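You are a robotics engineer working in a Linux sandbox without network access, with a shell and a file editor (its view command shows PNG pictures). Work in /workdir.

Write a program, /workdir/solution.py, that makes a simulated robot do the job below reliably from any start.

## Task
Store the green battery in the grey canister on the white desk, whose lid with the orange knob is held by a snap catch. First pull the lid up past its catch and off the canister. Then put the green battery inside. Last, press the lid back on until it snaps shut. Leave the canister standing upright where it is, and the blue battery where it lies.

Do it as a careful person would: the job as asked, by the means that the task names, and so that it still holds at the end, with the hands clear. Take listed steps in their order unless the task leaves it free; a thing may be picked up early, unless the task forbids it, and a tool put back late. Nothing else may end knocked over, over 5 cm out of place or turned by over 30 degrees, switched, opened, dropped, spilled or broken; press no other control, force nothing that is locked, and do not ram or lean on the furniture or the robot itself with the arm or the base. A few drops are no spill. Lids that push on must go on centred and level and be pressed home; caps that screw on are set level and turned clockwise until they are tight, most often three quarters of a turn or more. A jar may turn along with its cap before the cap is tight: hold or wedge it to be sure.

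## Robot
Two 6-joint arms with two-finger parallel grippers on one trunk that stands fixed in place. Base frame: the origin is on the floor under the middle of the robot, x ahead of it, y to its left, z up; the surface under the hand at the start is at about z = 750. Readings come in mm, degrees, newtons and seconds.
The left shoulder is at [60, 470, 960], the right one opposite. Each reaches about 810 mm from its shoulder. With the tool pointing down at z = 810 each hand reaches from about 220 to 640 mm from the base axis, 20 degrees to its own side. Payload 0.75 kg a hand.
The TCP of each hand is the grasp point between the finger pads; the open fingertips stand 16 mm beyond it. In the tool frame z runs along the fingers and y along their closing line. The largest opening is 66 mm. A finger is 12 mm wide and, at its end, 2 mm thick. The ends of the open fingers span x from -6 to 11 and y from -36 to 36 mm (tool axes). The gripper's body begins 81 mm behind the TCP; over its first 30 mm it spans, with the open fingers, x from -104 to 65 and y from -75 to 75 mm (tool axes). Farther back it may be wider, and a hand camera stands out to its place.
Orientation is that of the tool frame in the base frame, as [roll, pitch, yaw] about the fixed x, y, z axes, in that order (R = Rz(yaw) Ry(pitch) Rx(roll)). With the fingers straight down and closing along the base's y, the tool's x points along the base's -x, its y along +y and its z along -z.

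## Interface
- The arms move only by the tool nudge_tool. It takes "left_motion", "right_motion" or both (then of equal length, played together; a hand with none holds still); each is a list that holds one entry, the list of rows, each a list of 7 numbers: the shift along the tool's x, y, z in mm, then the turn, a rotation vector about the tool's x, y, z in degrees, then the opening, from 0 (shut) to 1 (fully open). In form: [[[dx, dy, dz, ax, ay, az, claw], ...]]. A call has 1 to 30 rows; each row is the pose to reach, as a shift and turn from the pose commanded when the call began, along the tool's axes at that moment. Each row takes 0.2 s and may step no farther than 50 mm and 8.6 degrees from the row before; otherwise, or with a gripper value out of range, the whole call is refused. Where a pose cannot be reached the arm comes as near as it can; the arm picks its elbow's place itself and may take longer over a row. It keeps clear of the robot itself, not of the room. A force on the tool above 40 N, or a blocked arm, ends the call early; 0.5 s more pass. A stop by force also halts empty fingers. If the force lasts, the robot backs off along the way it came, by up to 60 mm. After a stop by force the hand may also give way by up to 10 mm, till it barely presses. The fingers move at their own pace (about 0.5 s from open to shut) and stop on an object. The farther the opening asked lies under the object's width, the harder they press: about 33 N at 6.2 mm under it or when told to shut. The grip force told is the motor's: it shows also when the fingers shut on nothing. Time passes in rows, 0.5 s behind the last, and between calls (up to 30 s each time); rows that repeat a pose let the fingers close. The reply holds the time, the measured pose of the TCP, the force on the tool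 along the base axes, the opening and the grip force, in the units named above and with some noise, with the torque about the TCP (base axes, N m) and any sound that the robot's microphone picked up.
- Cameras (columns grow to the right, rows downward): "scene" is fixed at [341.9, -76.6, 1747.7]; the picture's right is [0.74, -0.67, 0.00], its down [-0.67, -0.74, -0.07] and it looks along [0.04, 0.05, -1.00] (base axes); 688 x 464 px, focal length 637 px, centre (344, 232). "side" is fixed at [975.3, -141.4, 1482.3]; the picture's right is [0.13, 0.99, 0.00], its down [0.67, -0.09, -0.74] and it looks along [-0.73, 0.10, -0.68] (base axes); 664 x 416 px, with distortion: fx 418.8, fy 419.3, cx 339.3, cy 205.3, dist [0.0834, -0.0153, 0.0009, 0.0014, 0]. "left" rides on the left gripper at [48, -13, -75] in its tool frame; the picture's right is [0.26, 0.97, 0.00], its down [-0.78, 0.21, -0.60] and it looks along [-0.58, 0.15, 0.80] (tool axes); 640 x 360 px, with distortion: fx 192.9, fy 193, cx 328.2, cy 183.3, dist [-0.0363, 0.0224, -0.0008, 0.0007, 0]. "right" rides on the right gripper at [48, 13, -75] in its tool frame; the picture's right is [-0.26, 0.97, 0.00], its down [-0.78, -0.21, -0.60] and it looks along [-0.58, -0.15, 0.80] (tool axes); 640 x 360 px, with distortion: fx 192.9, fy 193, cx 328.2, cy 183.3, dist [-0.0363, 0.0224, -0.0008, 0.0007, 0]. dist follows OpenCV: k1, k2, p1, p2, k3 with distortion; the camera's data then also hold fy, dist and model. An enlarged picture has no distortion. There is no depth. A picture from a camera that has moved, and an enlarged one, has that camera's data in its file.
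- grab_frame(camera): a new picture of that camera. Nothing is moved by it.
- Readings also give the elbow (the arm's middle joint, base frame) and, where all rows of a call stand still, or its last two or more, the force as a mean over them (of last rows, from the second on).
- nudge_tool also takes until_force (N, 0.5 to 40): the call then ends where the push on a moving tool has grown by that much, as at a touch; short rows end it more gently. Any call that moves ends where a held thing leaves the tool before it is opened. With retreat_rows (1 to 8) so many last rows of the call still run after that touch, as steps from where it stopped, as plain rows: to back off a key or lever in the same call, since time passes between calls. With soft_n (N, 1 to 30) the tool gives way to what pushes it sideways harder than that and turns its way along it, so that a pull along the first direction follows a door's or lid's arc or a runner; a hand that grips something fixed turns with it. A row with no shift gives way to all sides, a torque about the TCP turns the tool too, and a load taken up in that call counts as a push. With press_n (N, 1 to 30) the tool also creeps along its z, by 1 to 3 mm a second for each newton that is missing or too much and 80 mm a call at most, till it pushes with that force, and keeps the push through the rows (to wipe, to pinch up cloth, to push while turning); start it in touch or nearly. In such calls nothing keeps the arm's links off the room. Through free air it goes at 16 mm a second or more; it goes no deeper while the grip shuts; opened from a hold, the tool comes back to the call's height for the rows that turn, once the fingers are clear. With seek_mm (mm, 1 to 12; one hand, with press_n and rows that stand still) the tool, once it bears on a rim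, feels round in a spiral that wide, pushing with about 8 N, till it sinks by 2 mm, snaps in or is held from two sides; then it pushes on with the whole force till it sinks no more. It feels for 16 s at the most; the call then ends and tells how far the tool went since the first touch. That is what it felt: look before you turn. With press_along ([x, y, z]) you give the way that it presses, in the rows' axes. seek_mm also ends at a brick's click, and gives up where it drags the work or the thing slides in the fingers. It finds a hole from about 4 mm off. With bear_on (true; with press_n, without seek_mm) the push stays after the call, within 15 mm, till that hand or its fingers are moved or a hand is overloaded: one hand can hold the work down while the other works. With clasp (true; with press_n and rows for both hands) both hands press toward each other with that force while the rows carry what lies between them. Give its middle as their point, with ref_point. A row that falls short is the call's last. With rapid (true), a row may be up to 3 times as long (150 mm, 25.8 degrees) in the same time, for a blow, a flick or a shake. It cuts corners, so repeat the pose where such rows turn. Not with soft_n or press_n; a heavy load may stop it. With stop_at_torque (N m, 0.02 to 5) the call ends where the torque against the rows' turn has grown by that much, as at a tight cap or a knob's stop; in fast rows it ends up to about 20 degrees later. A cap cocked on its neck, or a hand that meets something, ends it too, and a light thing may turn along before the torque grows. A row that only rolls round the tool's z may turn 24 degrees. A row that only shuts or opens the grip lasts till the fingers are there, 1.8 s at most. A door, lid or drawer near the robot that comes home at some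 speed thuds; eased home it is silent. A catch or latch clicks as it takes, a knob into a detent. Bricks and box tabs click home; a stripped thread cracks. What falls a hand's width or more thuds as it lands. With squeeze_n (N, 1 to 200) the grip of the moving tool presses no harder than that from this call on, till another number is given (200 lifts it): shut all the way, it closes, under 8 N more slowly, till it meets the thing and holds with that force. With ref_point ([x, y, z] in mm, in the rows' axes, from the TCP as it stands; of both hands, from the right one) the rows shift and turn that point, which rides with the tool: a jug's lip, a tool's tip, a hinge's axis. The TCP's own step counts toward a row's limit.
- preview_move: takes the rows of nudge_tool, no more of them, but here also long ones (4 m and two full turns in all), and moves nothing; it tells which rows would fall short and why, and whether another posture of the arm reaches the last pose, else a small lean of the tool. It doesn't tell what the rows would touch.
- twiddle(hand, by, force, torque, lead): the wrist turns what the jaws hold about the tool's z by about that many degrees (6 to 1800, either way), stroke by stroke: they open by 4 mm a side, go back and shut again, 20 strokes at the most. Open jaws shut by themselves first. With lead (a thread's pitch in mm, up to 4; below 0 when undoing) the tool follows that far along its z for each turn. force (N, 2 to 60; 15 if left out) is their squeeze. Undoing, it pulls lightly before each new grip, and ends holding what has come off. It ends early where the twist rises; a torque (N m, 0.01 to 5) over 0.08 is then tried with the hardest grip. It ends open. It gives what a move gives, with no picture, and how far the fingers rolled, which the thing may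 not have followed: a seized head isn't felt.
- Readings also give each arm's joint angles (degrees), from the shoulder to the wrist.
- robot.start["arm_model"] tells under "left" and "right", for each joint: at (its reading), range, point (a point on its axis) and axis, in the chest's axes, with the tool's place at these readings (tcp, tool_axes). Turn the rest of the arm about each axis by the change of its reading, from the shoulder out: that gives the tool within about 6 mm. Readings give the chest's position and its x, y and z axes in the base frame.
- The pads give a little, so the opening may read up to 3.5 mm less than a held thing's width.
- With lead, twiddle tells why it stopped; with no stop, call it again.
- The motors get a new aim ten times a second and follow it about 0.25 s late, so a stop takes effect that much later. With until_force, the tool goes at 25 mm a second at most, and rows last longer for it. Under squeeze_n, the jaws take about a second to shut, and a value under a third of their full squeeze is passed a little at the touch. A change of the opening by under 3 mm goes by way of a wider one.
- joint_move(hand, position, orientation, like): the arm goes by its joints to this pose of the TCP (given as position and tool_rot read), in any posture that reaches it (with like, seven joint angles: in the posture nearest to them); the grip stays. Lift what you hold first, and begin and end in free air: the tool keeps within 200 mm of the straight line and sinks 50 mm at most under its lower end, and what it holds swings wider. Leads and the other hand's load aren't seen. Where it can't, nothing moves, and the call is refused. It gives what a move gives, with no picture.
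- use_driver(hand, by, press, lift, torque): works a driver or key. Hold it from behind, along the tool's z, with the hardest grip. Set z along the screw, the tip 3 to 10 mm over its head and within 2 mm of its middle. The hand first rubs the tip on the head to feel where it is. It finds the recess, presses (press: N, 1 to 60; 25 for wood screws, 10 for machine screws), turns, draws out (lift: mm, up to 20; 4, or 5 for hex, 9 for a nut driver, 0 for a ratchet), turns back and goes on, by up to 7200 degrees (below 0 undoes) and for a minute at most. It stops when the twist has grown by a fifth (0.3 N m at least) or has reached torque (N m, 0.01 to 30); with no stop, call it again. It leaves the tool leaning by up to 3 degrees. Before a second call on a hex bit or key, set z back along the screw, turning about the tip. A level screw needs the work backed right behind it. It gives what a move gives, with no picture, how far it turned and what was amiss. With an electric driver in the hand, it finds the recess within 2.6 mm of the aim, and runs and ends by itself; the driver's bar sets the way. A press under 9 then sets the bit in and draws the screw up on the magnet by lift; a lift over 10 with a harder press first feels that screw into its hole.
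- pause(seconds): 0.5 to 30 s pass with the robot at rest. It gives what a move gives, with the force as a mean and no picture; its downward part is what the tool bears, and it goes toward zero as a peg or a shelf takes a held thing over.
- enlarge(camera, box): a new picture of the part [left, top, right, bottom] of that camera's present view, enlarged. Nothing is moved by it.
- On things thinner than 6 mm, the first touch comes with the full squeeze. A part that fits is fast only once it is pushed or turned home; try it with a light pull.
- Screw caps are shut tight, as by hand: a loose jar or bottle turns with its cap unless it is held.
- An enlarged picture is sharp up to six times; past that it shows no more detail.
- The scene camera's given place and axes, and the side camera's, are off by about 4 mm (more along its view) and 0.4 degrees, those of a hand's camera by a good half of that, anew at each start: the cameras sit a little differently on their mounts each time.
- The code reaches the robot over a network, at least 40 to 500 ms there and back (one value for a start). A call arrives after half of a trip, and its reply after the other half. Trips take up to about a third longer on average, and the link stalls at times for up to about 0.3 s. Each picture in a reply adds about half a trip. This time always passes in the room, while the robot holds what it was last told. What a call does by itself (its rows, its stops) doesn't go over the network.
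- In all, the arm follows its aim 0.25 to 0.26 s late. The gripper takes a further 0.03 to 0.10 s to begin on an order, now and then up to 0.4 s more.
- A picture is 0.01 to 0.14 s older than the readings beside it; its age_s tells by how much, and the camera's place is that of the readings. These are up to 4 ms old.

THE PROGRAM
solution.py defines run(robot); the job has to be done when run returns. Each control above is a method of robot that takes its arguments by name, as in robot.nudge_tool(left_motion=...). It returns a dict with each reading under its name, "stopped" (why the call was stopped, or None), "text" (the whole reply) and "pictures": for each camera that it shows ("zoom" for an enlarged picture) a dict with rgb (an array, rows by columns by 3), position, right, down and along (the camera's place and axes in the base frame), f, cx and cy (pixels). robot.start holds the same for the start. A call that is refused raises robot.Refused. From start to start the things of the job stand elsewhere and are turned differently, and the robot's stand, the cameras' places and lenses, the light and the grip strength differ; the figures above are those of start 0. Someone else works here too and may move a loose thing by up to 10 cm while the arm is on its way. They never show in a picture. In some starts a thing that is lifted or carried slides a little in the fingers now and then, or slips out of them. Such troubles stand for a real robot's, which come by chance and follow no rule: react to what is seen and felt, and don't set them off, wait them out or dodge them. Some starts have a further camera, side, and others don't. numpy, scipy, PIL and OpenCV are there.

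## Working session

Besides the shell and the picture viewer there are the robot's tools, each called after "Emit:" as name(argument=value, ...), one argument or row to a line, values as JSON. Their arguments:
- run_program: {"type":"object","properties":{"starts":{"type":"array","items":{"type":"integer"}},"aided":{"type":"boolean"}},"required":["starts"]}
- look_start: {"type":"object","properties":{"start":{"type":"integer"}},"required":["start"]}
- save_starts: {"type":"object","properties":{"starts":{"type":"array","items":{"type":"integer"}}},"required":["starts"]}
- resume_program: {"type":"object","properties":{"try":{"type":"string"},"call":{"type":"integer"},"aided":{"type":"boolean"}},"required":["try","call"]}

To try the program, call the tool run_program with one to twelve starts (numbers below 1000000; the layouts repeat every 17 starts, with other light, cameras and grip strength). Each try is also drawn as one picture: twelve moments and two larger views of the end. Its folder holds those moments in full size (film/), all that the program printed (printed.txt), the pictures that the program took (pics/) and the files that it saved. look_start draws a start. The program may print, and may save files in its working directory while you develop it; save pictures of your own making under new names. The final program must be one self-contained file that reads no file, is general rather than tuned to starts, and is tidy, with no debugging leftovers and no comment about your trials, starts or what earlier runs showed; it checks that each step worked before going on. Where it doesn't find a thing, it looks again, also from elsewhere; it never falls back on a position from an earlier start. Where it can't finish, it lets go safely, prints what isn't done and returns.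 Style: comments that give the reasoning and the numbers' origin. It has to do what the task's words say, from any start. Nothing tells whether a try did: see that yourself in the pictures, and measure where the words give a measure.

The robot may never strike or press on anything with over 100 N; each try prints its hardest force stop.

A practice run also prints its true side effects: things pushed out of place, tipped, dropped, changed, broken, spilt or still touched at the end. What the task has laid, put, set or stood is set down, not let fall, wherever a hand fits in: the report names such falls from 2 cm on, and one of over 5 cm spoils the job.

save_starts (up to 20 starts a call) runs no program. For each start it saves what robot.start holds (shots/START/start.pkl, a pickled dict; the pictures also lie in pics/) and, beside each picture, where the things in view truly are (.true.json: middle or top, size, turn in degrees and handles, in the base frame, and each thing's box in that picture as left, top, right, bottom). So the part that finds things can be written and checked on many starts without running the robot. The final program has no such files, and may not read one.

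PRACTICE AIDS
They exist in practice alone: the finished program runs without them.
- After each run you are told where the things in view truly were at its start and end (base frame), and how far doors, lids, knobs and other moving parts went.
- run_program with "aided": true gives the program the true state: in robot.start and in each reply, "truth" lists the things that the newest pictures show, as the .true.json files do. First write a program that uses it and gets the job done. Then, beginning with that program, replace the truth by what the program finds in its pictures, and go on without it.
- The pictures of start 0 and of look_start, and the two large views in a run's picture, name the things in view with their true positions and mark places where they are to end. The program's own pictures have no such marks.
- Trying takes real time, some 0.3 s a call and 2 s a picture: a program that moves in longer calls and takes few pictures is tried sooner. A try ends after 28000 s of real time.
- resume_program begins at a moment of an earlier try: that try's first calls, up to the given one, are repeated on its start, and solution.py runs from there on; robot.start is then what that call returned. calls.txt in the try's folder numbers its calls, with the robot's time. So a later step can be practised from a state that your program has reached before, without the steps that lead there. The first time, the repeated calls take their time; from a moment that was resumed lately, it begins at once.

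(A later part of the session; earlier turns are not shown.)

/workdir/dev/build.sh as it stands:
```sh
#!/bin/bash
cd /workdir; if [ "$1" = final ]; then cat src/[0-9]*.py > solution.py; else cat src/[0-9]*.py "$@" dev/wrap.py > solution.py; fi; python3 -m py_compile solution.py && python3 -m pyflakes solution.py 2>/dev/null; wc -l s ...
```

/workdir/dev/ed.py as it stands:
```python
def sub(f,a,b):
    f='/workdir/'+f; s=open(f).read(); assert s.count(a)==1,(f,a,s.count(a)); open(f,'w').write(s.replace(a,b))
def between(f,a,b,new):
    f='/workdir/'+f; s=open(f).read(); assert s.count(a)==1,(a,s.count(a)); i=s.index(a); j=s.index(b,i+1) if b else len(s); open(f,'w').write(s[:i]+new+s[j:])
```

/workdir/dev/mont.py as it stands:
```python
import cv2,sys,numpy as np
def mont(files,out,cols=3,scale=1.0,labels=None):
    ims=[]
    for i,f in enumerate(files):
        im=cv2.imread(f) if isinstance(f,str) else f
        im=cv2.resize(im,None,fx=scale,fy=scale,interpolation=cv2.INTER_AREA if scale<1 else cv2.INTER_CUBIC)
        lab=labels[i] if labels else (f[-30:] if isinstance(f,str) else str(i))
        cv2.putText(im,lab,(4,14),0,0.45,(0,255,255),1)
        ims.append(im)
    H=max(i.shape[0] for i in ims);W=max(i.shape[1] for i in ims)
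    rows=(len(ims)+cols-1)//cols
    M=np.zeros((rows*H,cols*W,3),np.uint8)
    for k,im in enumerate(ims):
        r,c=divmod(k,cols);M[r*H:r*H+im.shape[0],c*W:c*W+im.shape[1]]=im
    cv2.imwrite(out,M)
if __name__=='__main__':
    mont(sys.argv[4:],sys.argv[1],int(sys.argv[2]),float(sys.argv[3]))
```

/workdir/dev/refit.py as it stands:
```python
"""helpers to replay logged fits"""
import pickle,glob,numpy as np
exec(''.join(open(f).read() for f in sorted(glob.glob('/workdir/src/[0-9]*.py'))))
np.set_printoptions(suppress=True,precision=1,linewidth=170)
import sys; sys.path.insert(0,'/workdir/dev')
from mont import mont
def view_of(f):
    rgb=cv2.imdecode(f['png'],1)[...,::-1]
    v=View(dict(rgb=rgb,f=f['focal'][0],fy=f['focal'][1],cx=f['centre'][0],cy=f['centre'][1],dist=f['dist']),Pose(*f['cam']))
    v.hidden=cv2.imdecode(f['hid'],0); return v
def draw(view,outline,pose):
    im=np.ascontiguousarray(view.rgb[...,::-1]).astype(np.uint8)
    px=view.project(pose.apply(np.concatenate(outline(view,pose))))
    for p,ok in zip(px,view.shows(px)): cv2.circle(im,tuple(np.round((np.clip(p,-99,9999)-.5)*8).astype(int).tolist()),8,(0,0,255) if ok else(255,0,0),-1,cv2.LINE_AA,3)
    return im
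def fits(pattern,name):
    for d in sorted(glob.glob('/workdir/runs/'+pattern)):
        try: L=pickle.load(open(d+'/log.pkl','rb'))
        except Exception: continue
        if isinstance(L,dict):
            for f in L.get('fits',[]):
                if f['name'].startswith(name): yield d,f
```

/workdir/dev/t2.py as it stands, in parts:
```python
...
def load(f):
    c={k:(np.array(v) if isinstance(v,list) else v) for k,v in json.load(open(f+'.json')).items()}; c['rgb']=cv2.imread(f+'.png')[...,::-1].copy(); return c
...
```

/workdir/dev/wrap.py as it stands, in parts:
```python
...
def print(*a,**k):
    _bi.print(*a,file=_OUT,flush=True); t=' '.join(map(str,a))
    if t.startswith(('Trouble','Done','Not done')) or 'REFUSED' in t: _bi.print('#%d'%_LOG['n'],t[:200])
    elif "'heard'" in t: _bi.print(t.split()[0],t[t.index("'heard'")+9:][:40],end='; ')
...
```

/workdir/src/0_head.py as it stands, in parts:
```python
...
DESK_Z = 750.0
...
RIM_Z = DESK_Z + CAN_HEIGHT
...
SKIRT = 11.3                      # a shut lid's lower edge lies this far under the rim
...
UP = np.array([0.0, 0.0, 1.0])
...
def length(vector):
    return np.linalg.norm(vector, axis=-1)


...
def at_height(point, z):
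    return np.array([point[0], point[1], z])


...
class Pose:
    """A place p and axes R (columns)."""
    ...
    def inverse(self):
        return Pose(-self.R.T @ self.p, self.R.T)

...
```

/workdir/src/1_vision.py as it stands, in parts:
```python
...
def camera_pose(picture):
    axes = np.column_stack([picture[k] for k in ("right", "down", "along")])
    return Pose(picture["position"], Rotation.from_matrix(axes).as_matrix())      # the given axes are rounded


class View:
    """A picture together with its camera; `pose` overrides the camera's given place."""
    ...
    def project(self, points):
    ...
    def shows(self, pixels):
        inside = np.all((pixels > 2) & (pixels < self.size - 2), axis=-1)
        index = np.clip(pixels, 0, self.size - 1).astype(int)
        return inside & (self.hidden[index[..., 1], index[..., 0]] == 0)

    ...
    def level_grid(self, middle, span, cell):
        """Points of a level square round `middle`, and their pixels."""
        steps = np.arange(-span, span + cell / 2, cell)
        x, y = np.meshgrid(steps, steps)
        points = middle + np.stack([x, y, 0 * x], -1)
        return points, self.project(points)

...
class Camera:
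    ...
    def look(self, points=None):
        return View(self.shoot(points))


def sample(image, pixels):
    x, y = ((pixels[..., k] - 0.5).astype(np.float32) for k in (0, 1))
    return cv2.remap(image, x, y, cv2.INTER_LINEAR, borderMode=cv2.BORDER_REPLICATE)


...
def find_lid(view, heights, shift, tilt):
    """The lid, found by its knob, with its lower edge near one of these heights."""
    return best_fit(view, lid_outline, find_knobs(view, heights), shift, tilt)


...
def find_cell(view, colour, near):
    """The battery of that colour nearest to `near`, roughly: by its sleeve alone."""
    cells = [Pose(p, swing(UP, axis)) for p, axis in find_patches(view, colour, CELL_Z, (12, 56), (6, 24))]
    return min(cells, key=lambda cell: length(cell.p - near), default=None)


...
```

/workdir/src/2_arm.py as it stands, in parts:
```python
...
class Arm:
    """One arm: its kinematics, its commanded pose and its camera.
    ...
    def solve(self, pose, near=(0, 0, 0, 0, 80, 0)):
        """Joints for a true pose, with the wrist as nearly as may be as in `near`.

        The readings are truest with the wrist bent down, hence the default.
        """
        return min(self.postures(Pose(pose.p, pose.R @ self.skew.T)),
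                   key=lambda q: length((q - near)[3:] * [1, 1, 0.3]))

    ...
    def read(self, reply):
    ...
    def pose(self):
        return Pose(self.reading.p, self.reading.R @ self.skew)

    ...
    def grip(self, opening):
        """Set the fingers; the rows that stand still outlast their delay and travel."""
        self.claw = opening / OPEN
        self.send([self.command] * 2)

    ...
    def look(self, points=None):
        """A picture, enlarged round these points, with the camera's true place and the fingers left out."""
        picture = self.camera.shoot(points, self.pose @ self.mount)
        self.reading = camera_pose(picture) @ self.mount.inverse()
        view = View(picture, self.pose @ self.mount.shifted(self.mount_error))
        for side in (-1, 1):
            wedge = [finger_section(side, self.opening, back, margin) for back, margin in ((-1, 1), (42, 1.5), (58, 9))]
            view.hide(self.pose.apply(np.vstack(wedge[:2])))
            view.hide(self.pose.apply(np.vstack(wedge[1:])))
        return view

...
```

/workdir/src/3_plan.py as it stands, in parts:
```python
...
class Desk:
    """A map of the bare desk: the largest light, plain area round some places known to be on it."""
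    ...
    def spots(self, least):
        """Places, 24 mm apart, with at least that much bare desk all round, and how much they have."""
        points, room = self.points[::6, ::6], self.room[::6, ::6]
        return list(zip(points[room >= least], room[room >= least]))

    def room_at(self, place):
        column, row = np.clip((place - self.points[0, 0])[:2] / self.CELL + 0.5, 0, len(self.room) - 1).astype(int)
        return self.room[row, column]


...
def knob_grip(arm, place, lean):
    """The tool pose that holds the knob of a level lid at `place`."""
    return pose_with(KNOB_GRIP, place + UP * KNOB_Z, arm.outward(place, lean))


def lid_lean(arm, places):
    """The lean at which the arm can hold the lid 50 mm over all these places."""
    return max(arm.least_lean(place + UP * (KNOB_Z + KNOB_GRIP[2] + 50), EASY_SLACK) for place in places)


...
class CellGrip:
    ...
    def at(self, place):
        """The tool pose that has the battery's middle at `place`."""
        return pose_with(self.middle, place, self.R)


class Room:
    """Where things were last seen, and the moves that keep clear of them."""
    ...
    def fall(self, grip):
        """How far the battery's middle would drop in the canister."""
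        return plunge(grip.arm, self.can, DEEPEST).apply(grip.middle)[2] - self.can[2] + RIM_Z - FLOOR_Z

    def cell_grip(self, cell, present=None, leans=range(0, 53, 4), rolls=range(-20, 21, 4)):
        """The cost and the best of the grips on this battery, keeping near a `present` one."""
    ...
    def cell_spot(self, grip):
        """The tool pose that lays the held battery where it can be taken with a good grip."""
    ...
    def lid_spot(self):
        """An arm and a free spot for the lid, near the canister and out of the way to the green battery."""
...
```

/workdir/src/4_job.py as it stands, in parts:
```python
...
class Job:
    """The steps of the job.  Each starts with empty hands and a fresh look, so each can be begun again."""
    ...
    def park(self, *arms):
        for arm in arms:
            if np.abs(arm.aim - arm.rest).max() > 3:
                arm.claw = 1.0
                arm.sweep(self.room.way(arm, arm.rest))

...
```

```bash
cd /workdir; cat dev/t8.py; ls shots
```

```text
exec(open('dev/refit.py').read())
import json,time
class R: pass
ims=[]
for s in range(17):
    r=R(); r.start=pickle.load(open(f'shots/{s}/start.pkl','rb'))
    T=[o for f in glob.glob(f'shots/{s}/pics/*.true.json') for o in json.load(open(f))['things']]
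    can=np.array([o for o in T if o['name'] in('lid','canister')][0]['centre']); g=[o for o in T if o['name']=='aa battery' and o['yaw']!=-45][0]
    arms=[Arm(r,'left'),Arm(r,'right')]; room=Room(arms)
    for a in arms:
        w=room.way(a,a.rest); a.aim=a.rest
    out=[]
    for cam in('side','scene'):
        v=View(r.start['pictures'][cam]); lid=find_lid(v,[RIM_Z-SKIRT,DESK_Z],4,4); c=find_cell(v,'green',can)
        out.append((cam,lid and lid.p-at_height(can,873.7),c and c.p-g['centre']))
    print(s,*[x for o in out for x in o])
    room.lid=Pose(lid.p) if lid else Pose(at_height(can,873)); room.can=room.lid.p+UP*SKIRT; room.green=c; room.blue=find_cell(v,'blue',room.can)
    t=time.time(); room.desk=Desk(v,[room.can,c.p]); cost,grip=room.cell_grip(c); t1=time.time()
    arm,spot=room.lid_spot(); t2=time.time()
    room.lid=Pose(spot); cost,grip=room.cell_grip(c)
    st=room.cell_spot(grip); t3=time.time()
    print('    grip',round(cost,1),grip.arm.side,round(grip.yaw),grip.lean,grip.roll,'fall %.1f'%room.fall(grip),'q',grip.arm.solve(grip.at(c.p)).round(),'| lid',arm.side,spot,lid_lean(arm,[spot,room.can]),room.desk.room_at(spot),'| stage',st.p,'t %.1f %.1f %.1f'%(t1-t,t2-t1,t3-t2))
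    im=sample(v.rgb,v.project(room.desk.points))[...,::-1].astype(np.uint8).copy(); im[room.desk.room>0,0]//=2
    im=cv2.resize(im,None,fx=2,fy=2)
    P=lambda p:tuple(((p-room.desk.points[0,0])[:2]/2).astype(int).tolist())
    cv2.circle(im,P(spot),28,(0,0,255),1); cv2.line(im,P(st.p),P(st.p-st.axis*200),(255,0,255),2); g_=grip.at(c.p); cv2.line(im,P(g_.p),P(g_.p-g_.axis*200),(255,0,0),2)
    ims.append(im[::-1].copy())
mont(ims,'view/a.png',6,0.65)
0
1
10
11
12
13
14
15
16
2
3
4
5
6
7
8
9
```

```bash
cd /workdir; python3 - <<'E'
import sys; sys.path.insert(0,'dev')
from ed import *
sub('src/2_arm.py','''        self.reading = camera_pose(picture) @ self.mount.inverse()
''','')
sub('dev/t8.py',"arms=[Arm(r,'left'),Arm(r,'right')]","arms=[Arm(r,'left',[]),Arm(r,'right',[])]")
sub('dev/t8.py',"    print(s,*[x for o in out for x in o])\n","")
sub('dev/t8.py',"print('    grip'","print(s,can[:2],'canlean',[lid_lean(a,[at_height(can,RIM_Z)]) for a in arms],'grip'")
sub('dev/t8.py',",'q',grip.arm.solve(grip.at(c.p)).round()","")
sub('dev/t8.py',",'| stage',st.p,'t %.1f %.1f %.1f'%(t1-t,t2-t1,t3-t2))",",'q can',arm.solve(knob_grip(arm,room.can,lid_lean(arm,[spot,room.can]))).round())")
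E
head -20 dev/refit.py; python3 dev/t8.py
```

```text
"""helpers to replay logged fits"""
import pickle,glob,numpy as np
exec(''.join(open(f).read() for f in sorted(glob.glob('/workdir/src/[0-9]*.py'))))
np.set_printoptions(suppress=True,precision=1,linewidth=170)
import sys; sys.path.insert(0,'/workdir/dev')
from mont import mont
def view_of(f):
    rgb=cv2.imdecode(f['png'],1)[...,::-1]
    v=View(dict(rgb=rgb,f=f['focal'][0],fy=f['focal'][1],cx=f['centre'][0],cy=f['centre'][1],dist=f['dist']),Pose(*f['cam']))
    v.hidden=cv2.imdecode(f['hid'],0); return v
def draw(view,outline,pose):
    im=np.ascontiguousarray(view.rgb[...,::-1]).astype(np.uint8)
    px=view.project(pose.apply(np.concatenate(outline(view,pose))))
    for p,ok in zip(px,view.shows(px)): cv2.circle(im,tuple(np.round((np.clip(p,-99,9999)-.5)*8).astype(int).tolist()),8,(0,0,255) if ok else(255,0,0),-1,cv2.LINE_AA,3)
    return im
def fits(pattern,name):
    for d in sorted(glob.glob('/workdir/runs/'+pattern)):
        try: L=pickle.load(open(d+'/log.pkl','rb'))
        except Exception: continue
        if isinstance(L,dict):
0 [433. -62.] canlean [36, 10] grip 57.0 right 7 12 20 fall 40.8 | lid right [ 521.7 -220.6  750. ] 8 109.17875251164945 q can [48. 38. 61. -0. 73. -0.]
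1 [294. -88.] canlean [24, 0] grip 39.1 right 97 44 -12 fall 34.3 | lid right [ 591.1 -189.5  750. ] 12 70.8801805866774 q can [58. 13. 99.  0. 56. -0.]
2 [296.  -7.] canlean [4, 0] grip 37.3 right 12 44 0 fall 37.2 | lid right [ 410.3 -178.8  750. ] 0 130.23056476879765 q can [63. 37. 61.  0. 82.  0.]
3 [236.  65.] canlean [0, 12] grip 37.2 left -105 44 0 fall 37.2 | lid left [426.9 164.  750. ] 0 114.61239025515522 q can [-67.  21.  88.   0.  71.   0.]
4 [383. -63.] canlean [28, 0] grip 52.5 right 18 28 20 fall 35.8 | lid left [630.3 164.3 750. ] 28 109.2520022699813 q can [-59.  40.  62.   0.  51.  -0.]
5 [ 327. -132.] canlean [38, 0] grip 39.5 right -16 40 0 fall 37.4 | lid right [ 492.9 -242.8  750. ] 0 117.64352935882194 q can [52. 20. 90.  0. 71. -0.]
6 [469.  57.] canlean [16, 40] grip 41.3 left -49 44 -16 fall 33.3 | lid left [308.3 -33.1 750. ] 14 76.83749084919418 q can [-46.  37.  61.   0.  68.   0.]
7 [352. -74.] canlean [26, 0] grip 42.9 right 31 24 0 fall 40.3 | lid right [ 597.5 -244.9  750. ] 8 103.22790320451152 q can [54. 25. 80.  0. 67. -0.]
8 [294. -86.] canlean [22, 0] grip 41.2 right 11 24 0 fall 40.3 | lid right [ 562.1 -161.1  750. ] 8 101.19288512538814 q can [59. 16. 95. -0. 61.  0.]
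9 [315. -18.] canlean [8, 0] grip 40.3 left -113 44 16 fall 33.3 | lid right [ 426.3 -163.   750. ] 0 111.13955191559843 q can [60. 36. 61.  0. 83. -0.]
10 [261. -76.] canlean [16, 0] grip 38.1 right 52 40 0 fall 37.4 | lid right [ 318.1 -246.2  750. ] 0 88.09086218218096 q can [63. 21. 87.  0. 72.  0.]
11 [333.   5.] canlean [6, 8] grip 38.5 right 56 44 8 fall 35.3 | lid left [498.9  96.4 750. ] 6 116.0 q can [-59.  35.  64.   0.  75.   0.]
12 [337.   0.] canlean [8, 8] grip 43.5 left 4 28 -12 fall 37.2 | lid right [ 621.2 -319.5  750. ] 6 88.09086218218096 q can [59. 36. 61.  0. 77.  0.]
13 [328. -89.] canlean [28, 0] grip 38.6 right 110 44 -8 fall 35.3 | lid right [ 478.6 -291.9  750. ] 0 120.33287165193059 q can [55. 25. 82.  0. 73. -0.]
14 [313. -38.] canlean [14, 0] grip 38.8 right 66 44 0 fall 37.2 | lid left [577.6 105.4 750. ] 22 80.89499366462674 q can [-63.  31.  74.  -0.  53.   0.]
15 [ 327. -106.] canlean [32, 0] grip 51.4 right 68 12 12 fall 41.9 | lid left [543.5 111.4 750. ] 30 114.40279716860073 q can [-65.  39.  61.  -0.  50.   0.]
16 [ 358. -113.] canlean [36, 0] grip 37.9 right -9 40 0 fall 37.4 | lid right [466.1  55.7 750. ] 30 109.17875251164945 q can [ 50.   9. 111.   0.  30.   0.]
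```

View /workdir/view/a.png

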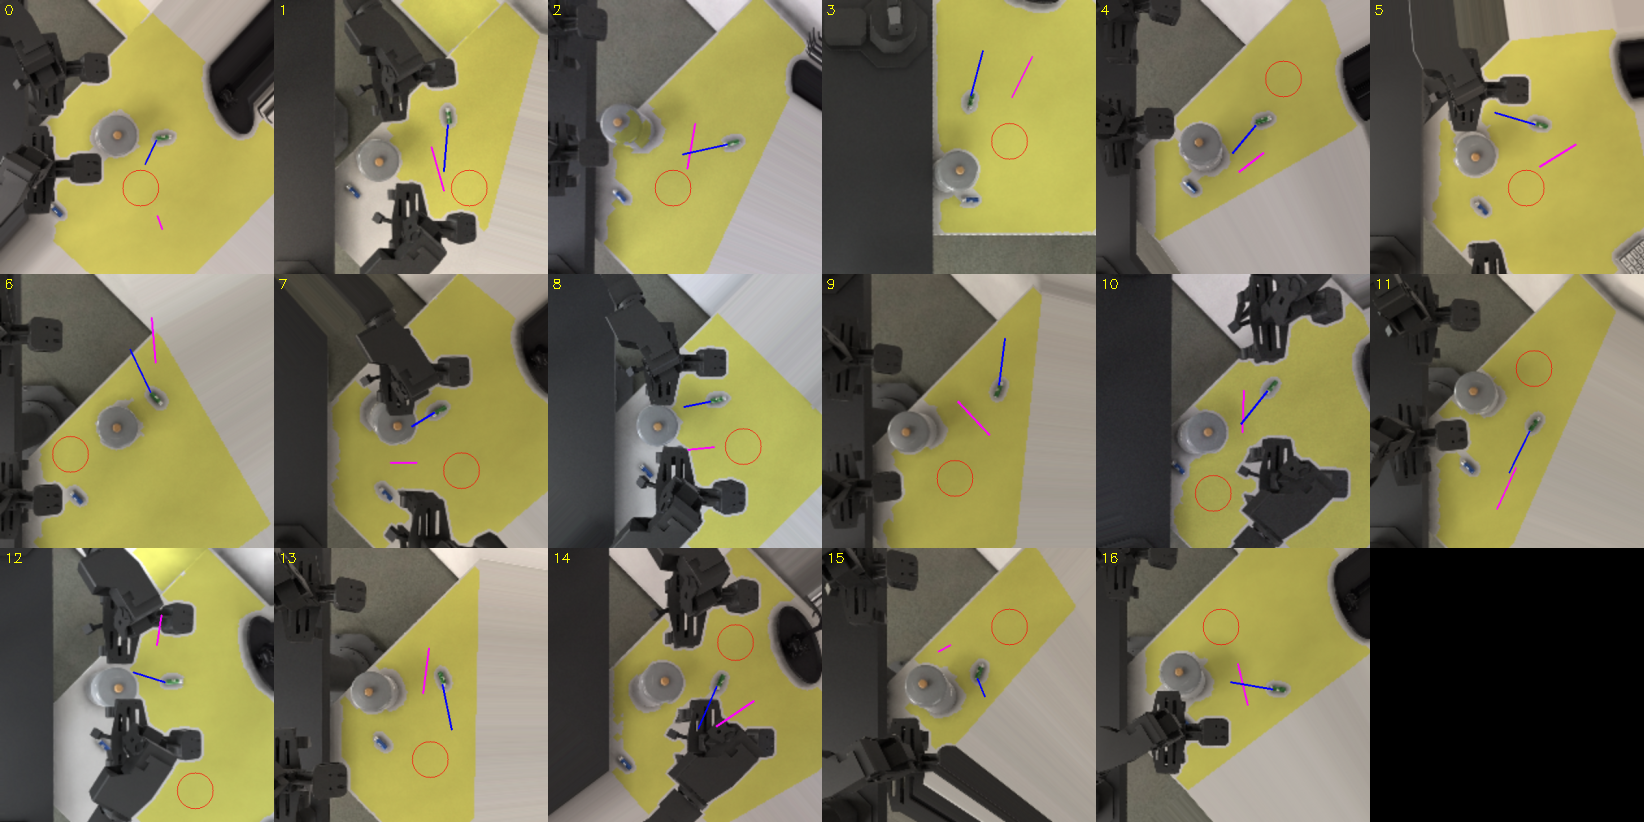

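```bash
cd /workdir; ls runs/014_start15/pics/*.png | tr '\n' ' '; python3 dev/mont.py view/a.png 3 0.8 $(ls runs/014_start15/pics/*_right.png | tail -7 | head -6) runs/014_start15/pics/000_side.png $(ls runs/014_start15/pics/*_left.png | sed -n '3p;8p')
```

```text
runs/014_start15/pics/000_left.png runs/014_start15/pics/000_right.png runs/014_start15/pics/000_scene.png runs/014_start15/pics/000_side.png runs/014_start15/pics/003_left.png runs/014_start15/pics/005_right.png runs/014_start15/pics/010_left.png runs/014_start15/pics/014_left.png runs/014_start15/pics/018_left.png runs/014_start15/pics/021_left.png runs/014_start15/pics/025_left.png runs/014_start15/pics/028_left.png runs/014_start15/pics/032_left.png runs/014_start15/pics/036_right.png runs/014_start15/pics/039_right.png runs/014_start15/pics/043_right.png runs/014_start15/pics/047_right.png runs/014_start15/pics/051_right.png runs/014_start15/pics/054_right.png runs/014_start15/pics/058_right.png 
```

View /workdir/view/a.png

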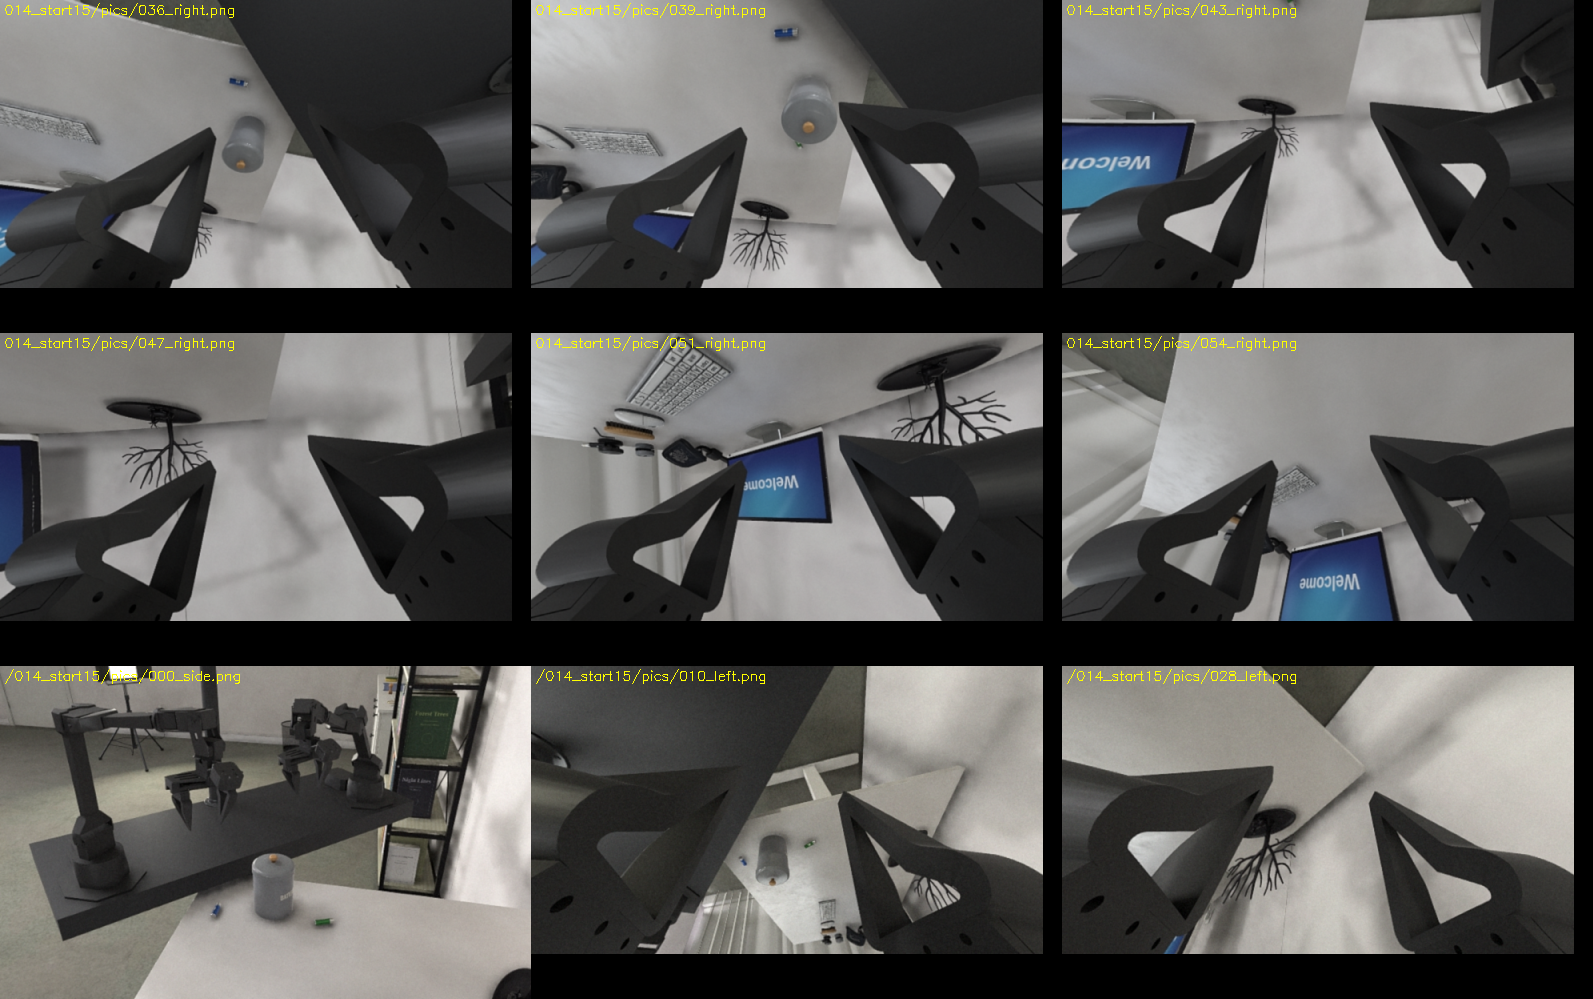

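```bash
cd /workdir; cat > dev/x_park.py <<'E'
def run(robot):
    job=Job(robot); job.park(*job.arms); rep=robot.pause(seconds=0.5)
    rep=dict(rep); rep['pictures']={n:robot.grab_frame(camera=n)['pictures'][n] for n in ('scene','left','right')}
    rep['arm_model']=robot.start['arm_model']; rep['start']={k:v for k,v in robot.start.items()}
    _pk.dump(rep,open('parked.pkl','wb'))
    _bi.print(list(robot.start['pictures']))
E
dev/build.sh dev/x_park.py
```

```text
1406 solution.py
```

Emit:
run_program(
  starts=[17,18,19,20,21,22,23,24,25],
  aided=true,
)

```text
start 17: the program ran to its end; ended at 15 s after 8 calls; force stops 0; side effects: none; picture: runs/015_start17/film.png
truly, at the start (base frame, mm): canister middle [433.0, -62.0, 817.0], turned -67.0 degrees; aa battery middle [592.0, -67.0, 757.0], turned -172.0 degrees; lid middle [433.0, -62.0, 893.0], turned -67.0 degrees; aa battery middle [259.0, -290.0, 757.0], turned -45.0 degrees
truly, at the end (base frame, mm): canister middle [433.0, -62.0, 817.0], turned -67.0 degrees; aa battery middle [592.0, -67.0, 757.0], turned -172.0 degrees; aa battery middle [259.0, -290.0, 757.0], turned -45.0 degrees; lid middle [433.0, -62.0, 893.0], turned -67.0 degrees
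['scene', 'right', 'left', 'side']

start 18: the program ran to its end; ended at 16 s after 8 calls; force stops 0; side effects: none; picture: runs/015_start18/film.png
truly, at the start (base frame, mm): canister middle [294.0, -88.0, 817.0], turned 63.0 degrees; aa battery middle [521.0, 36.0, 757.0], turned -81.0 degrees; lid middle [294.0, -88.0, 893.0], turned 63.0 degrees; aa battery middle [231.0, -192.0, 757.0], turned -45.0 degrees
truly, at the end (base frame, mm): canister middle [294.0, -88.0, 817.0], turned 63.0 degrees; aa battery middle [521.0, 36.0, 757.0], turned -81.0 degrees; lid middle [294.0, -88.0, 893.0], turned 63.0 degrees; aa battery middle [231.0, -192.0, 757.0], turned -45.0 degrees
['scene', 'right', 'left', 'side']

start 19: the program ran to its end; ended at 12 s after 8 calls; force stops 0; side effects: none; picture: runs/015_start19/film.png
truly, at the start (base frame, mm): canister middle [296.0, -7.0, 817.0], turned -35.0 degrees; aa battery middle [587.0, -41.0, 757.0], turned 15.0 degrees; lid middle [296.0, -7.0, 893.0], turned -35.0 degrees; aa battery middle [246.0, -207.0, 757.0], turned -45.0 degrees
truly, at the end (base frame, mm): canister middle [296.0, -7.0, 817.0], turned -35.0 degrees; aa battery middle [587.0, -41.0, 757.0], turned 15.0 degrees; aa battery middle [246.0, -207.0, 757.0], turned -45.0 degrees; lid middle [296.0, -7.0, 893.0], turned -35.0 degrees
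['scene', 'right', 'left', 'side']

start 20: the program ran to its end; ended at 17 s after 9 calls; force stops 0; side effects: none; picture: runs/015_start20/film.png
truly, at the start (base frame, mm): canister middle [236.0, 65.0, 817.0], turned -177.0 degrees; aa battery middle [308.0, 289.0, 757.0], turned 76.0 degrees; lid middle [236.0, 65.0, 893.0], turned -177.0 degrees
truly, at the end (base frame, mm): canister middle [236.0, 65.0, 817.0], turned -177.0 degrees; aa battery middle [308.0, 289.0, 757.0], turned 76.0 degrees; lid middle [236.0, 65.0, 893.0], turned -177.0 degrees
['scene', 'right', 'left', 'side']

start 21: the program ran to its end; ended at 12 s after 8 calls; force stops 0; side effects: none; picture: runs/015_start21/film.png
truly, at the start (base frame, mm): canister middle [383.0, -63.0, 817.0], turned 46.0 degrees; aa battery middle [562.0, 39.0, 757.0], turned -162.0 degrees; lid middle [383.0, -63.0, 893.0], turned 46.0 degrees; aa battery middle [337.0, -165.0, 757.0], turned -45.0 degrees
truly, at the end (base frame, mm): canister middle [383.0, -63.0, 817.0], turned 46.0 degrees; aa battery middle [562.0, 39.0, 757.0], turned -162.0 degrees; lid middle [383.0, -63.0, 893.0], turned 46.0 degrees; aa battery middle [337.0, -165.0, 757.0], turned -45.0 degrees
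['scene', 'right', 'left', 'side']

start 22: the program ran to its end; ended at 15 s after 9 calls; force stops 0; side effects: none; picture: runs/015_start22/film.png
truly, at the start (base frame, mm): canister middle [327.0, -132.0, 817.0], turned 21.0 degrees; aa battery middle [531.0, -57.0, 757.0], turned -14.0 degrees; lid middle [327.0, -132.0, 893.0], turned 21.0 degrees; aa battery middle [353.0, -313.0, 757.0], turned -45.0 degrees
truly, at the end (base frame, mm): canister middle [327.0, -132.0, 817.0], turned 21.0 degrees; aa battery middle [531.0, -57.0, 757.0], turned -14.0 degrees; lid middle [327.0, -132.0, 893.0], turned 21.0 degrees; aa battery middle [353.0, -313.0, 757.0], turned -45.0 degrees
['scene', 'right', 'left', 'side']

start 23: the program ran to its end; ended at 15 s after 8 calls; force stops 0; side effects: none; picture: runs/015_start23/film.png
truly, at the start (base frame, mm): canister middle [469.0, 57.0, 817.0], turned -174.0 degrees; aa battery middle [582.0, 136.0, 757.0], turned 133.0 degrees; lid middle [469.0, 57.0, 893.0], turned -174.0 degrees; aa battery middle [337.0, -166.0, 757.0], turned -45.0 degrees
truly, at the end (base frame, mm): canister middle [469.0, 57.0, 817.0], turned -174.0 degrees; aa battery middle [582.0, 136.0, 757.0], turned 133.0 degrees; aa battery middle [337.0, -166.0, 757.0], turned -45.0 degrees; lid middle [469.0, 57.0, 893.0], turned -174.0 degrees
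['scene', 'right', 'left', 'side']

start 24: the program ran to its end; ended at 13 s after 8 calls; force stops 0; side effects: none; picture: runs/015_start24/film.png
truly, at the start (base frame, mm): canister middle [352.0, -74.0, 817.0], turned -139.0 degrees; aa battery middle [521.0, -68.0, 757.0], turned 31.0 degrees; lid middle [352.0, -74.0, 893.0], turned -139.0 degrees; aa battery middle [358.0, -318.0, 757.0], turned -45.0 degrees
truly, at the end (base frame, mm): canister middle [352.0, -74.0, 817.0], turned -139.0 degrees; aa battery middle [521.0, -68.0, 757.0], turned 31.0 degrees; lid middle [352.0, -74.0, 893.0], turned -139.0 degrees; aa battery middle [358.0, -318.0, 757.0], turned -45.0 degrees
['scene', 'right', 'left', 'side']

start 25: the program ran to its end; ended at 12 s after 8 calls; force stops 0; side effects: none; picture: runs/015_start25/film.png
truly, at the start (base frame, mm): canister middle [294.0, -86.0, 817.0], turned -98.0 degrees; aa battery middle [488.0, -18.0, 757.0], turned -169.0 degrees; lid middle [294.0, -86.0, 893.0], turned -98.0 degrees; aa battery middle [267.0, -235.0, 757.0], turned -45.0 degrees
truly, at the end (base frame, mm): canister middle [294.0, -86.0, 817.0], turned -98.0 degrees; aa battery middle [488.0, -18.0, 757.0], turned -169.0 degrees; lid middle [294.0, -86.0, 893.0], turned -98.0 degrees; aa battery middle [267.0, -235.0, 757.0], turned -45.0 degrees
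['scene', 'right', 'left', 'side']
```

Emit:
run_program(
  starts=[26,27,28,29,30,31,32,33],
  aided=true,
)

```text
start 26: the program ran to its end; ended at 12 s after 8 calls; force stops 0; side effects: none; picture: runs/016_start26/film.png
truly, at the start (base frame, mm): canister middle [315.0, -18.0, 817.0], turned -149.0 degrees; aa battery middle [557.0, 107.0, 757.0], turned -113.0 degrees; lid middle [315.0, -18.0, 893.0], turned -149.0 degrees; aa battery middle [202.0, -163.0, 757.0], turned -45.0 degrees
truly, at the end (base frame, mm): canister middle [315.0, -18.0, 817.0], turned -149.0 degrees; aa battery middle [557.0, 107.0, 757.0], turned -113.0 degrees; aa battery middle [202.0, -163.0, 757.0], turned -45.0 degrees; lid middle [315.0, -18.0, 893.0], turned -149.0 degrees
['scene', 'right', 'left', 'side']

start 27: the program ran to its end; ended at 12 s after 8 calls; force stops 0; side effects: none; picture: runs/016_start27/film.png
truly, at the start (base frame, mm): canister middle [261.0, -76.0, 817.0], turned -109.0 degrees; aa battery middle [494.0, 74.0, 757.0], turned 52.0 degrees; lid middle [261.0, -76.0, 893.0], turned -109.0 degrees; aa battery middle [211.0, -171.0, 757.0], turned -45.0 degrees
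truly, at the end (base frame, mm): canister middle [261.0, -76.0, 817.0], turned -109.0 degrees; aa battery middle [494.0, 74.0, 757.0], turned 52.0 degrees; lid middle [261.0, -76.0, 893.0], turned -109.0 degrees; aa battery middle [211.0, -171.0, 757.0], turned -45.0 degrees
['scene', 'right', 'left', 'side']

start 28: the program ran to its end; ended at 12 s after 8 calls; force stops 0; side effects: none; picture: runs/016_start28/film.png
truly, at the start (base frame, mm): canister middle [333.0, 5.0, 817.0], turned -14.0 degrees; aa battery middle [496.0, -79.0, 757.0], turned -124.0 degrees; lid middle [333.0, 5.0, 893.0], turned -14.0 degrees; aa battery middle [293.0, -209.0, 757.0], turned -45.0 degrees
truly, at the end (base frame, mm): canister middle [333.0, 5.0, 817.0], turned -14.0 degrees; aa battery middle [496.0, -79.0, 757.0], turned -124.0 degrees; aa battery middle [293.0, -209.0, 757.0], turned -45.0 degrees; lid middle [333.0, 5.0, 893.0], turned -14.0 degrees
['scene', 'right', 'left', 'side']

start 29: the program ran to its end; ended at 12 s after 8 calls; force stops 0; side effects: none; picture: runs/016_start29/film.png
truly, at the start (base frame, mm): canister middle [337.0, 0.0, 817.0], turned 5.0 degrees; aa battery middle [547.0, 20.0, 757.0], turned -176.0 degrees; lid middle [337.0, 0.0, 893.0], turned 5.0 degrees; aa battery middle [333.0, -169.0, 757.0], turned -45.0 degrees
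truly, at the end (base frame, mm): canister middle [337.0, 0.0, 817.0], turned 5.0 degrees; aa battery middle [547.0, 20.0, 757.0], turned -176.0 degrees; lid middle [337.0, 0.0, 893.0], turned 5.0 degrees; aa battery middle [333.0, -169.0, 757.0], turned -45.0 degrees
['scene', 'right', 'left', 'side']

start 30: the program ran to its end; ended at 14 s after 8 calls; force stops 0; side effects: none; picture: runs/016_start30/film.png
truly, at the start (base frame, mm): canister middle [328.0, -89.0, 817.0], turned 129.0 degrees; aa battery middle [518.0, -49.0, 757.0], turned 111.0 degrees; lid middle [328.0, -89.0, 893.0], turned 129.0 degrees; aa battery middle [328.0, -246.0, 757.0], turned -45.0 degrees
truly, at the end (base frame, mm): canister middle [328.0, -89.0, 817.0], turned 129.0 degrees; aa battery middle [518.0, -49.0, 757.0], turned 111.0 degrees; lid middle [328.0, -89.0, 893.0], turned 129.0 degrees; aa battery middle [328.0, -246.0, 757.0], turned -45.0 degrees
['scene', 'right', 'left', 'side']

start 31: the program ran to its end; ended at 13 s after 8 calls; force stops 0; side effects: none; picture: runs/016_start31/film.png
truly, at the start (base frame, mm): canister middle [313.0, -38.0, 817.0], turned 88.0 degrees; aa battery middle [525.0, -17.0, 757.0], turned 67.0 degrees; lid middle [313.0, -38.0, 893.0], turned 88.0 degrees; aa battery middle [233.0, -264.0, 757.0], turned -45.0 degrees
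truly, at the end (base frame, mm): canister middle [313.0, -38.0, 817.0], turned 88.0 degrees; aa battery middle [525.0, -17.0, 757.0], turned 67.0 degrees; aa battery middle [233.0, -264.0, 757.0], turned -45.0 degrees; lid middle [313.0, -38.0, 893.0], turned 88.0 degrees
['scene', 'right', 'left', 'side']

start 32: the program ran to its end; ended at 12 s after 8 calls; force stops 0; side effects: none; picture: runs/016_start32/film.png
truly, at the start (base frame, mm): canister middle [327.0, -106.0, 817.0], turned 113.0 degrees; aa battery middle [452.0, -33.0, 757.0], turned -112.0 degrees; lid middle [327.0, -106.0, 893.0], turned 113.0 degrees; aa battery middle [258.0, -244.0, 757.0], turned -45.0 degrees
truly, at the end (base frame, mm): canister middle [327.0, -106.0, 817.0], turned 113.0 degrees; aa battery middle [452.0, -33.0, 757.0], turned -112.0 degrees; lid middle [327.0, -106.0, 893.0], turned 113.0 degrees; aa battery middle [258.0, -244.0, 757.0], turned -45.0 degrees
['scene', 'right', 'left', 'side']

start 33: the program ran to its end; ended at 15 s after 8 calls; force stops 0; side effects: none; picture: runs/016_start33/film.png
truly, at the start (base frame, mm): canister middle [358.0, -113.0, 817.0], turned -139.0 degrees; aa battery middle [632.0, -138.0, 757.0], turned -7.0 degrees; lid middle [358.0, -113.0, 893.0], turned -139.0 degrees; aa battery middle [353.0, -243.0, 757.0], turned -45.0 degrees
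truly, at the end (base frame, mm): canister middle [358.0, -113.0, 817.0], turned -139.0 degrees; aa battery middle [632.0, -138.0, 757.0], turned -7.0 degrees; lid middle [358.0, -113.0, 893.0], turned -139.0 degrees; aa battery middle [353.0, -243.0, 757.0], turned -45.0 degrees
['scene', 'right', 'left', 'side']
```

```bash
cd /workdir; python3 - <<'E'
import sys; sys.path.insert(0,'dev')
from ed import *
between('src/3_plan.py','class Desk:','    def spots(self','''class Desk:
    """A map of the bare desk: the largest light, plain area round some places known to be on it."""

    CELL = 4.0

    def __init__(self, scene, hand, places):
        self.places = [at_height(place, DESK_Z) for place in places]
        self.points, pixels = scene.level_grid(np.mean(self.places, axis=0), 420, self.CELL)
        # A hand's camera fills in where the scene camera's view ends.  It may point
        # 4 degrees off, which is 30 mm on the desk right under it, and more farther out.
        filled = (self.room_in(self.bare(hand)) > 30) & (length((self.points - hand.pose.p)[..., :2]) < 450)
        self.room = self.room_in(np.where(scene.shows(pixels), self.bare(scene), filled))

    def bare(self, view):
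        pixels = view.project(self.points)
        shade = np.log(sample(cv2.GaussianBlur(view.rgb.mean(2), (0, 0), 2.0), pixels) + 20)
        near = np.min([length(self.points - place) for place in self.places], axis=0) < 160
        light = shade > np.percentile(shade[near], 80) - 0.45         # shadows pass, the floor does not
        plain = light & (np.hypot(*np.gradient(shade)) < 0.03) & view.shows(pixels)
        labels, _ = ndimage.label(ndimage.binary_opening(plain, iterations=3))
        return labels == 1 + np.bincount(labels[near], minlength=2)[1:].argmax()

    def room_in(self, area):
        return self.CELL * ndimage.distance_transform_edt(np.pad(area, 1))[1:-1, 1:-1]

''')
E
cat > dev/t10.py <<'E'
exec(open('dev/refit.py').read())
import json,time
class R: pass
ims=[]
for s in range(17,34):
    r=R(); r.start=pickle.load(open(glob.glob(f'runs/01[56]_start{s}/parked.pkl')[0],'rb'))
    arms=[Arm(r,'left',[]),Arm(r,'right',[])]; room=Room(arms)
    v=View(r.start['pictures']['scene']); lid=find_lid(v,[RIM_Z-SKIRT],4,4); c=find_cell(v,'green',lid.p)
    room.lid=Pose(at_height(lid.p,RIM_Z-SKIRT)); room.can=room.lid.p+UP*SKIRT; room.green=c; room.blue=find_cell(v,'blue',room.can)
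    near=min(arms,key=lambda a:length(room.can-a.shoulder)); near.camera.shoot=lambda *a:r.start['pictures'][near.side]; h=near.look()
    room.desk=Desk(v,h,[room.can,c.p])
    arm,spot=room.lid_spot()
    room.lid=Pose(spot); cost,grip=room.cell_grip(c)
    st=room.cell_spot(grip)
    print(s%17,room.can[:2].round(),'canlean',[lid_lean(a,[room.can]) for a in arms],'grip',round(cost,1),grip.arm.side,round(grip.yaw),grip.lean,grip.roll,'fall %.1f'%room.fall(grip),'| lid',arm.side,spot[:2].round(),lid_lean(arm,[spot,room.can]),round(room.desk.room_at(spot)),'q can',arm.solve(knob_grip(arm,room.can,lid_lean(arm,[spot,room.can]))).round(),room.blue is not None)
    px=v.project(room.desk.points)
    im=np.where(v.shows(px)[...,None],sample(v.rgb,px),0.8*sample(h.rgb,h.project(room.desk.points)))[...,::-1].astype(np.uint8).copy(); im[room.desk.room>0,0]//=2
    im=cv2.resize(im,None,fx=2,fy=2)
    P=lambda p:tuple(((p-room.desk.points[0,0])[:2]/2).astype(int).tolist())
    cv2.circle(im,P(spot),28,(0,0,255),1); cv2.line(im,P(st.p),P(st.p-st.axis*200),(255,0,255),2); g_=grip.at(c.p); cv2.line(im,P(g_.p),P(g_.p-g_.axis*200),(255,0,0),2)
    ims.append(im[::-1].copy())
mont(ims,'view/a.png',6,0.65)
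E
python3 dev/t10.py
```

```text
0 [432. -59.] canlean [34, 10] grip 56.9 right 7 12 20 fall 40.8 | lid right [ 425. -242.] 10 120 q can [48. 36. 62. -0. 72.  0.] True
1 [294. -88.] canlean [24, 0] grip 39.7 right 100 44 -16 fall 33.3 | lid right [ 443. -233.] 0 113 q can [58. 21. 86.  0. 73.  0.] True
2 [297. -10.] canlean [4, 0] grip 37.7 right 13 40 0 fall 37.4 | lid right [ 411. -182.] 0 115 q can [63. 36. 62.  0. 82.  0.] True
3 [236.  61.] canlean [0, 10] grip 38.3 left -105 44 0 fall 37.2 | lid left [428. 139.] 0 113 q can [-67.  21.  87.   0.  72.   0.] True
4 [385. -59.] canlean [28, 2] grip 56.6 left 16 28 -12 fall 53.8 | lid right [ 509. -189.] 2 110 q can [52. 35. 63.  0. 80.  0.] True
5 [ 327. -132.] canlean [38, 0] grip 38.0 right -16 40 0 fall 37.4 | lid right [ 539. -226.] 0 118 q can [52. 18. 91.  0. 71. -0.] TrueTraceback (most recent call last):
  File "/workdir/dev/t10.py", line 14, in <module>
    st=room.cell_spot(grip)
  File "<string>", line 928, in cell_spot
  File "<string>", line 948, in cheapest
Trouble: there is no free spot for the battery within reach
```

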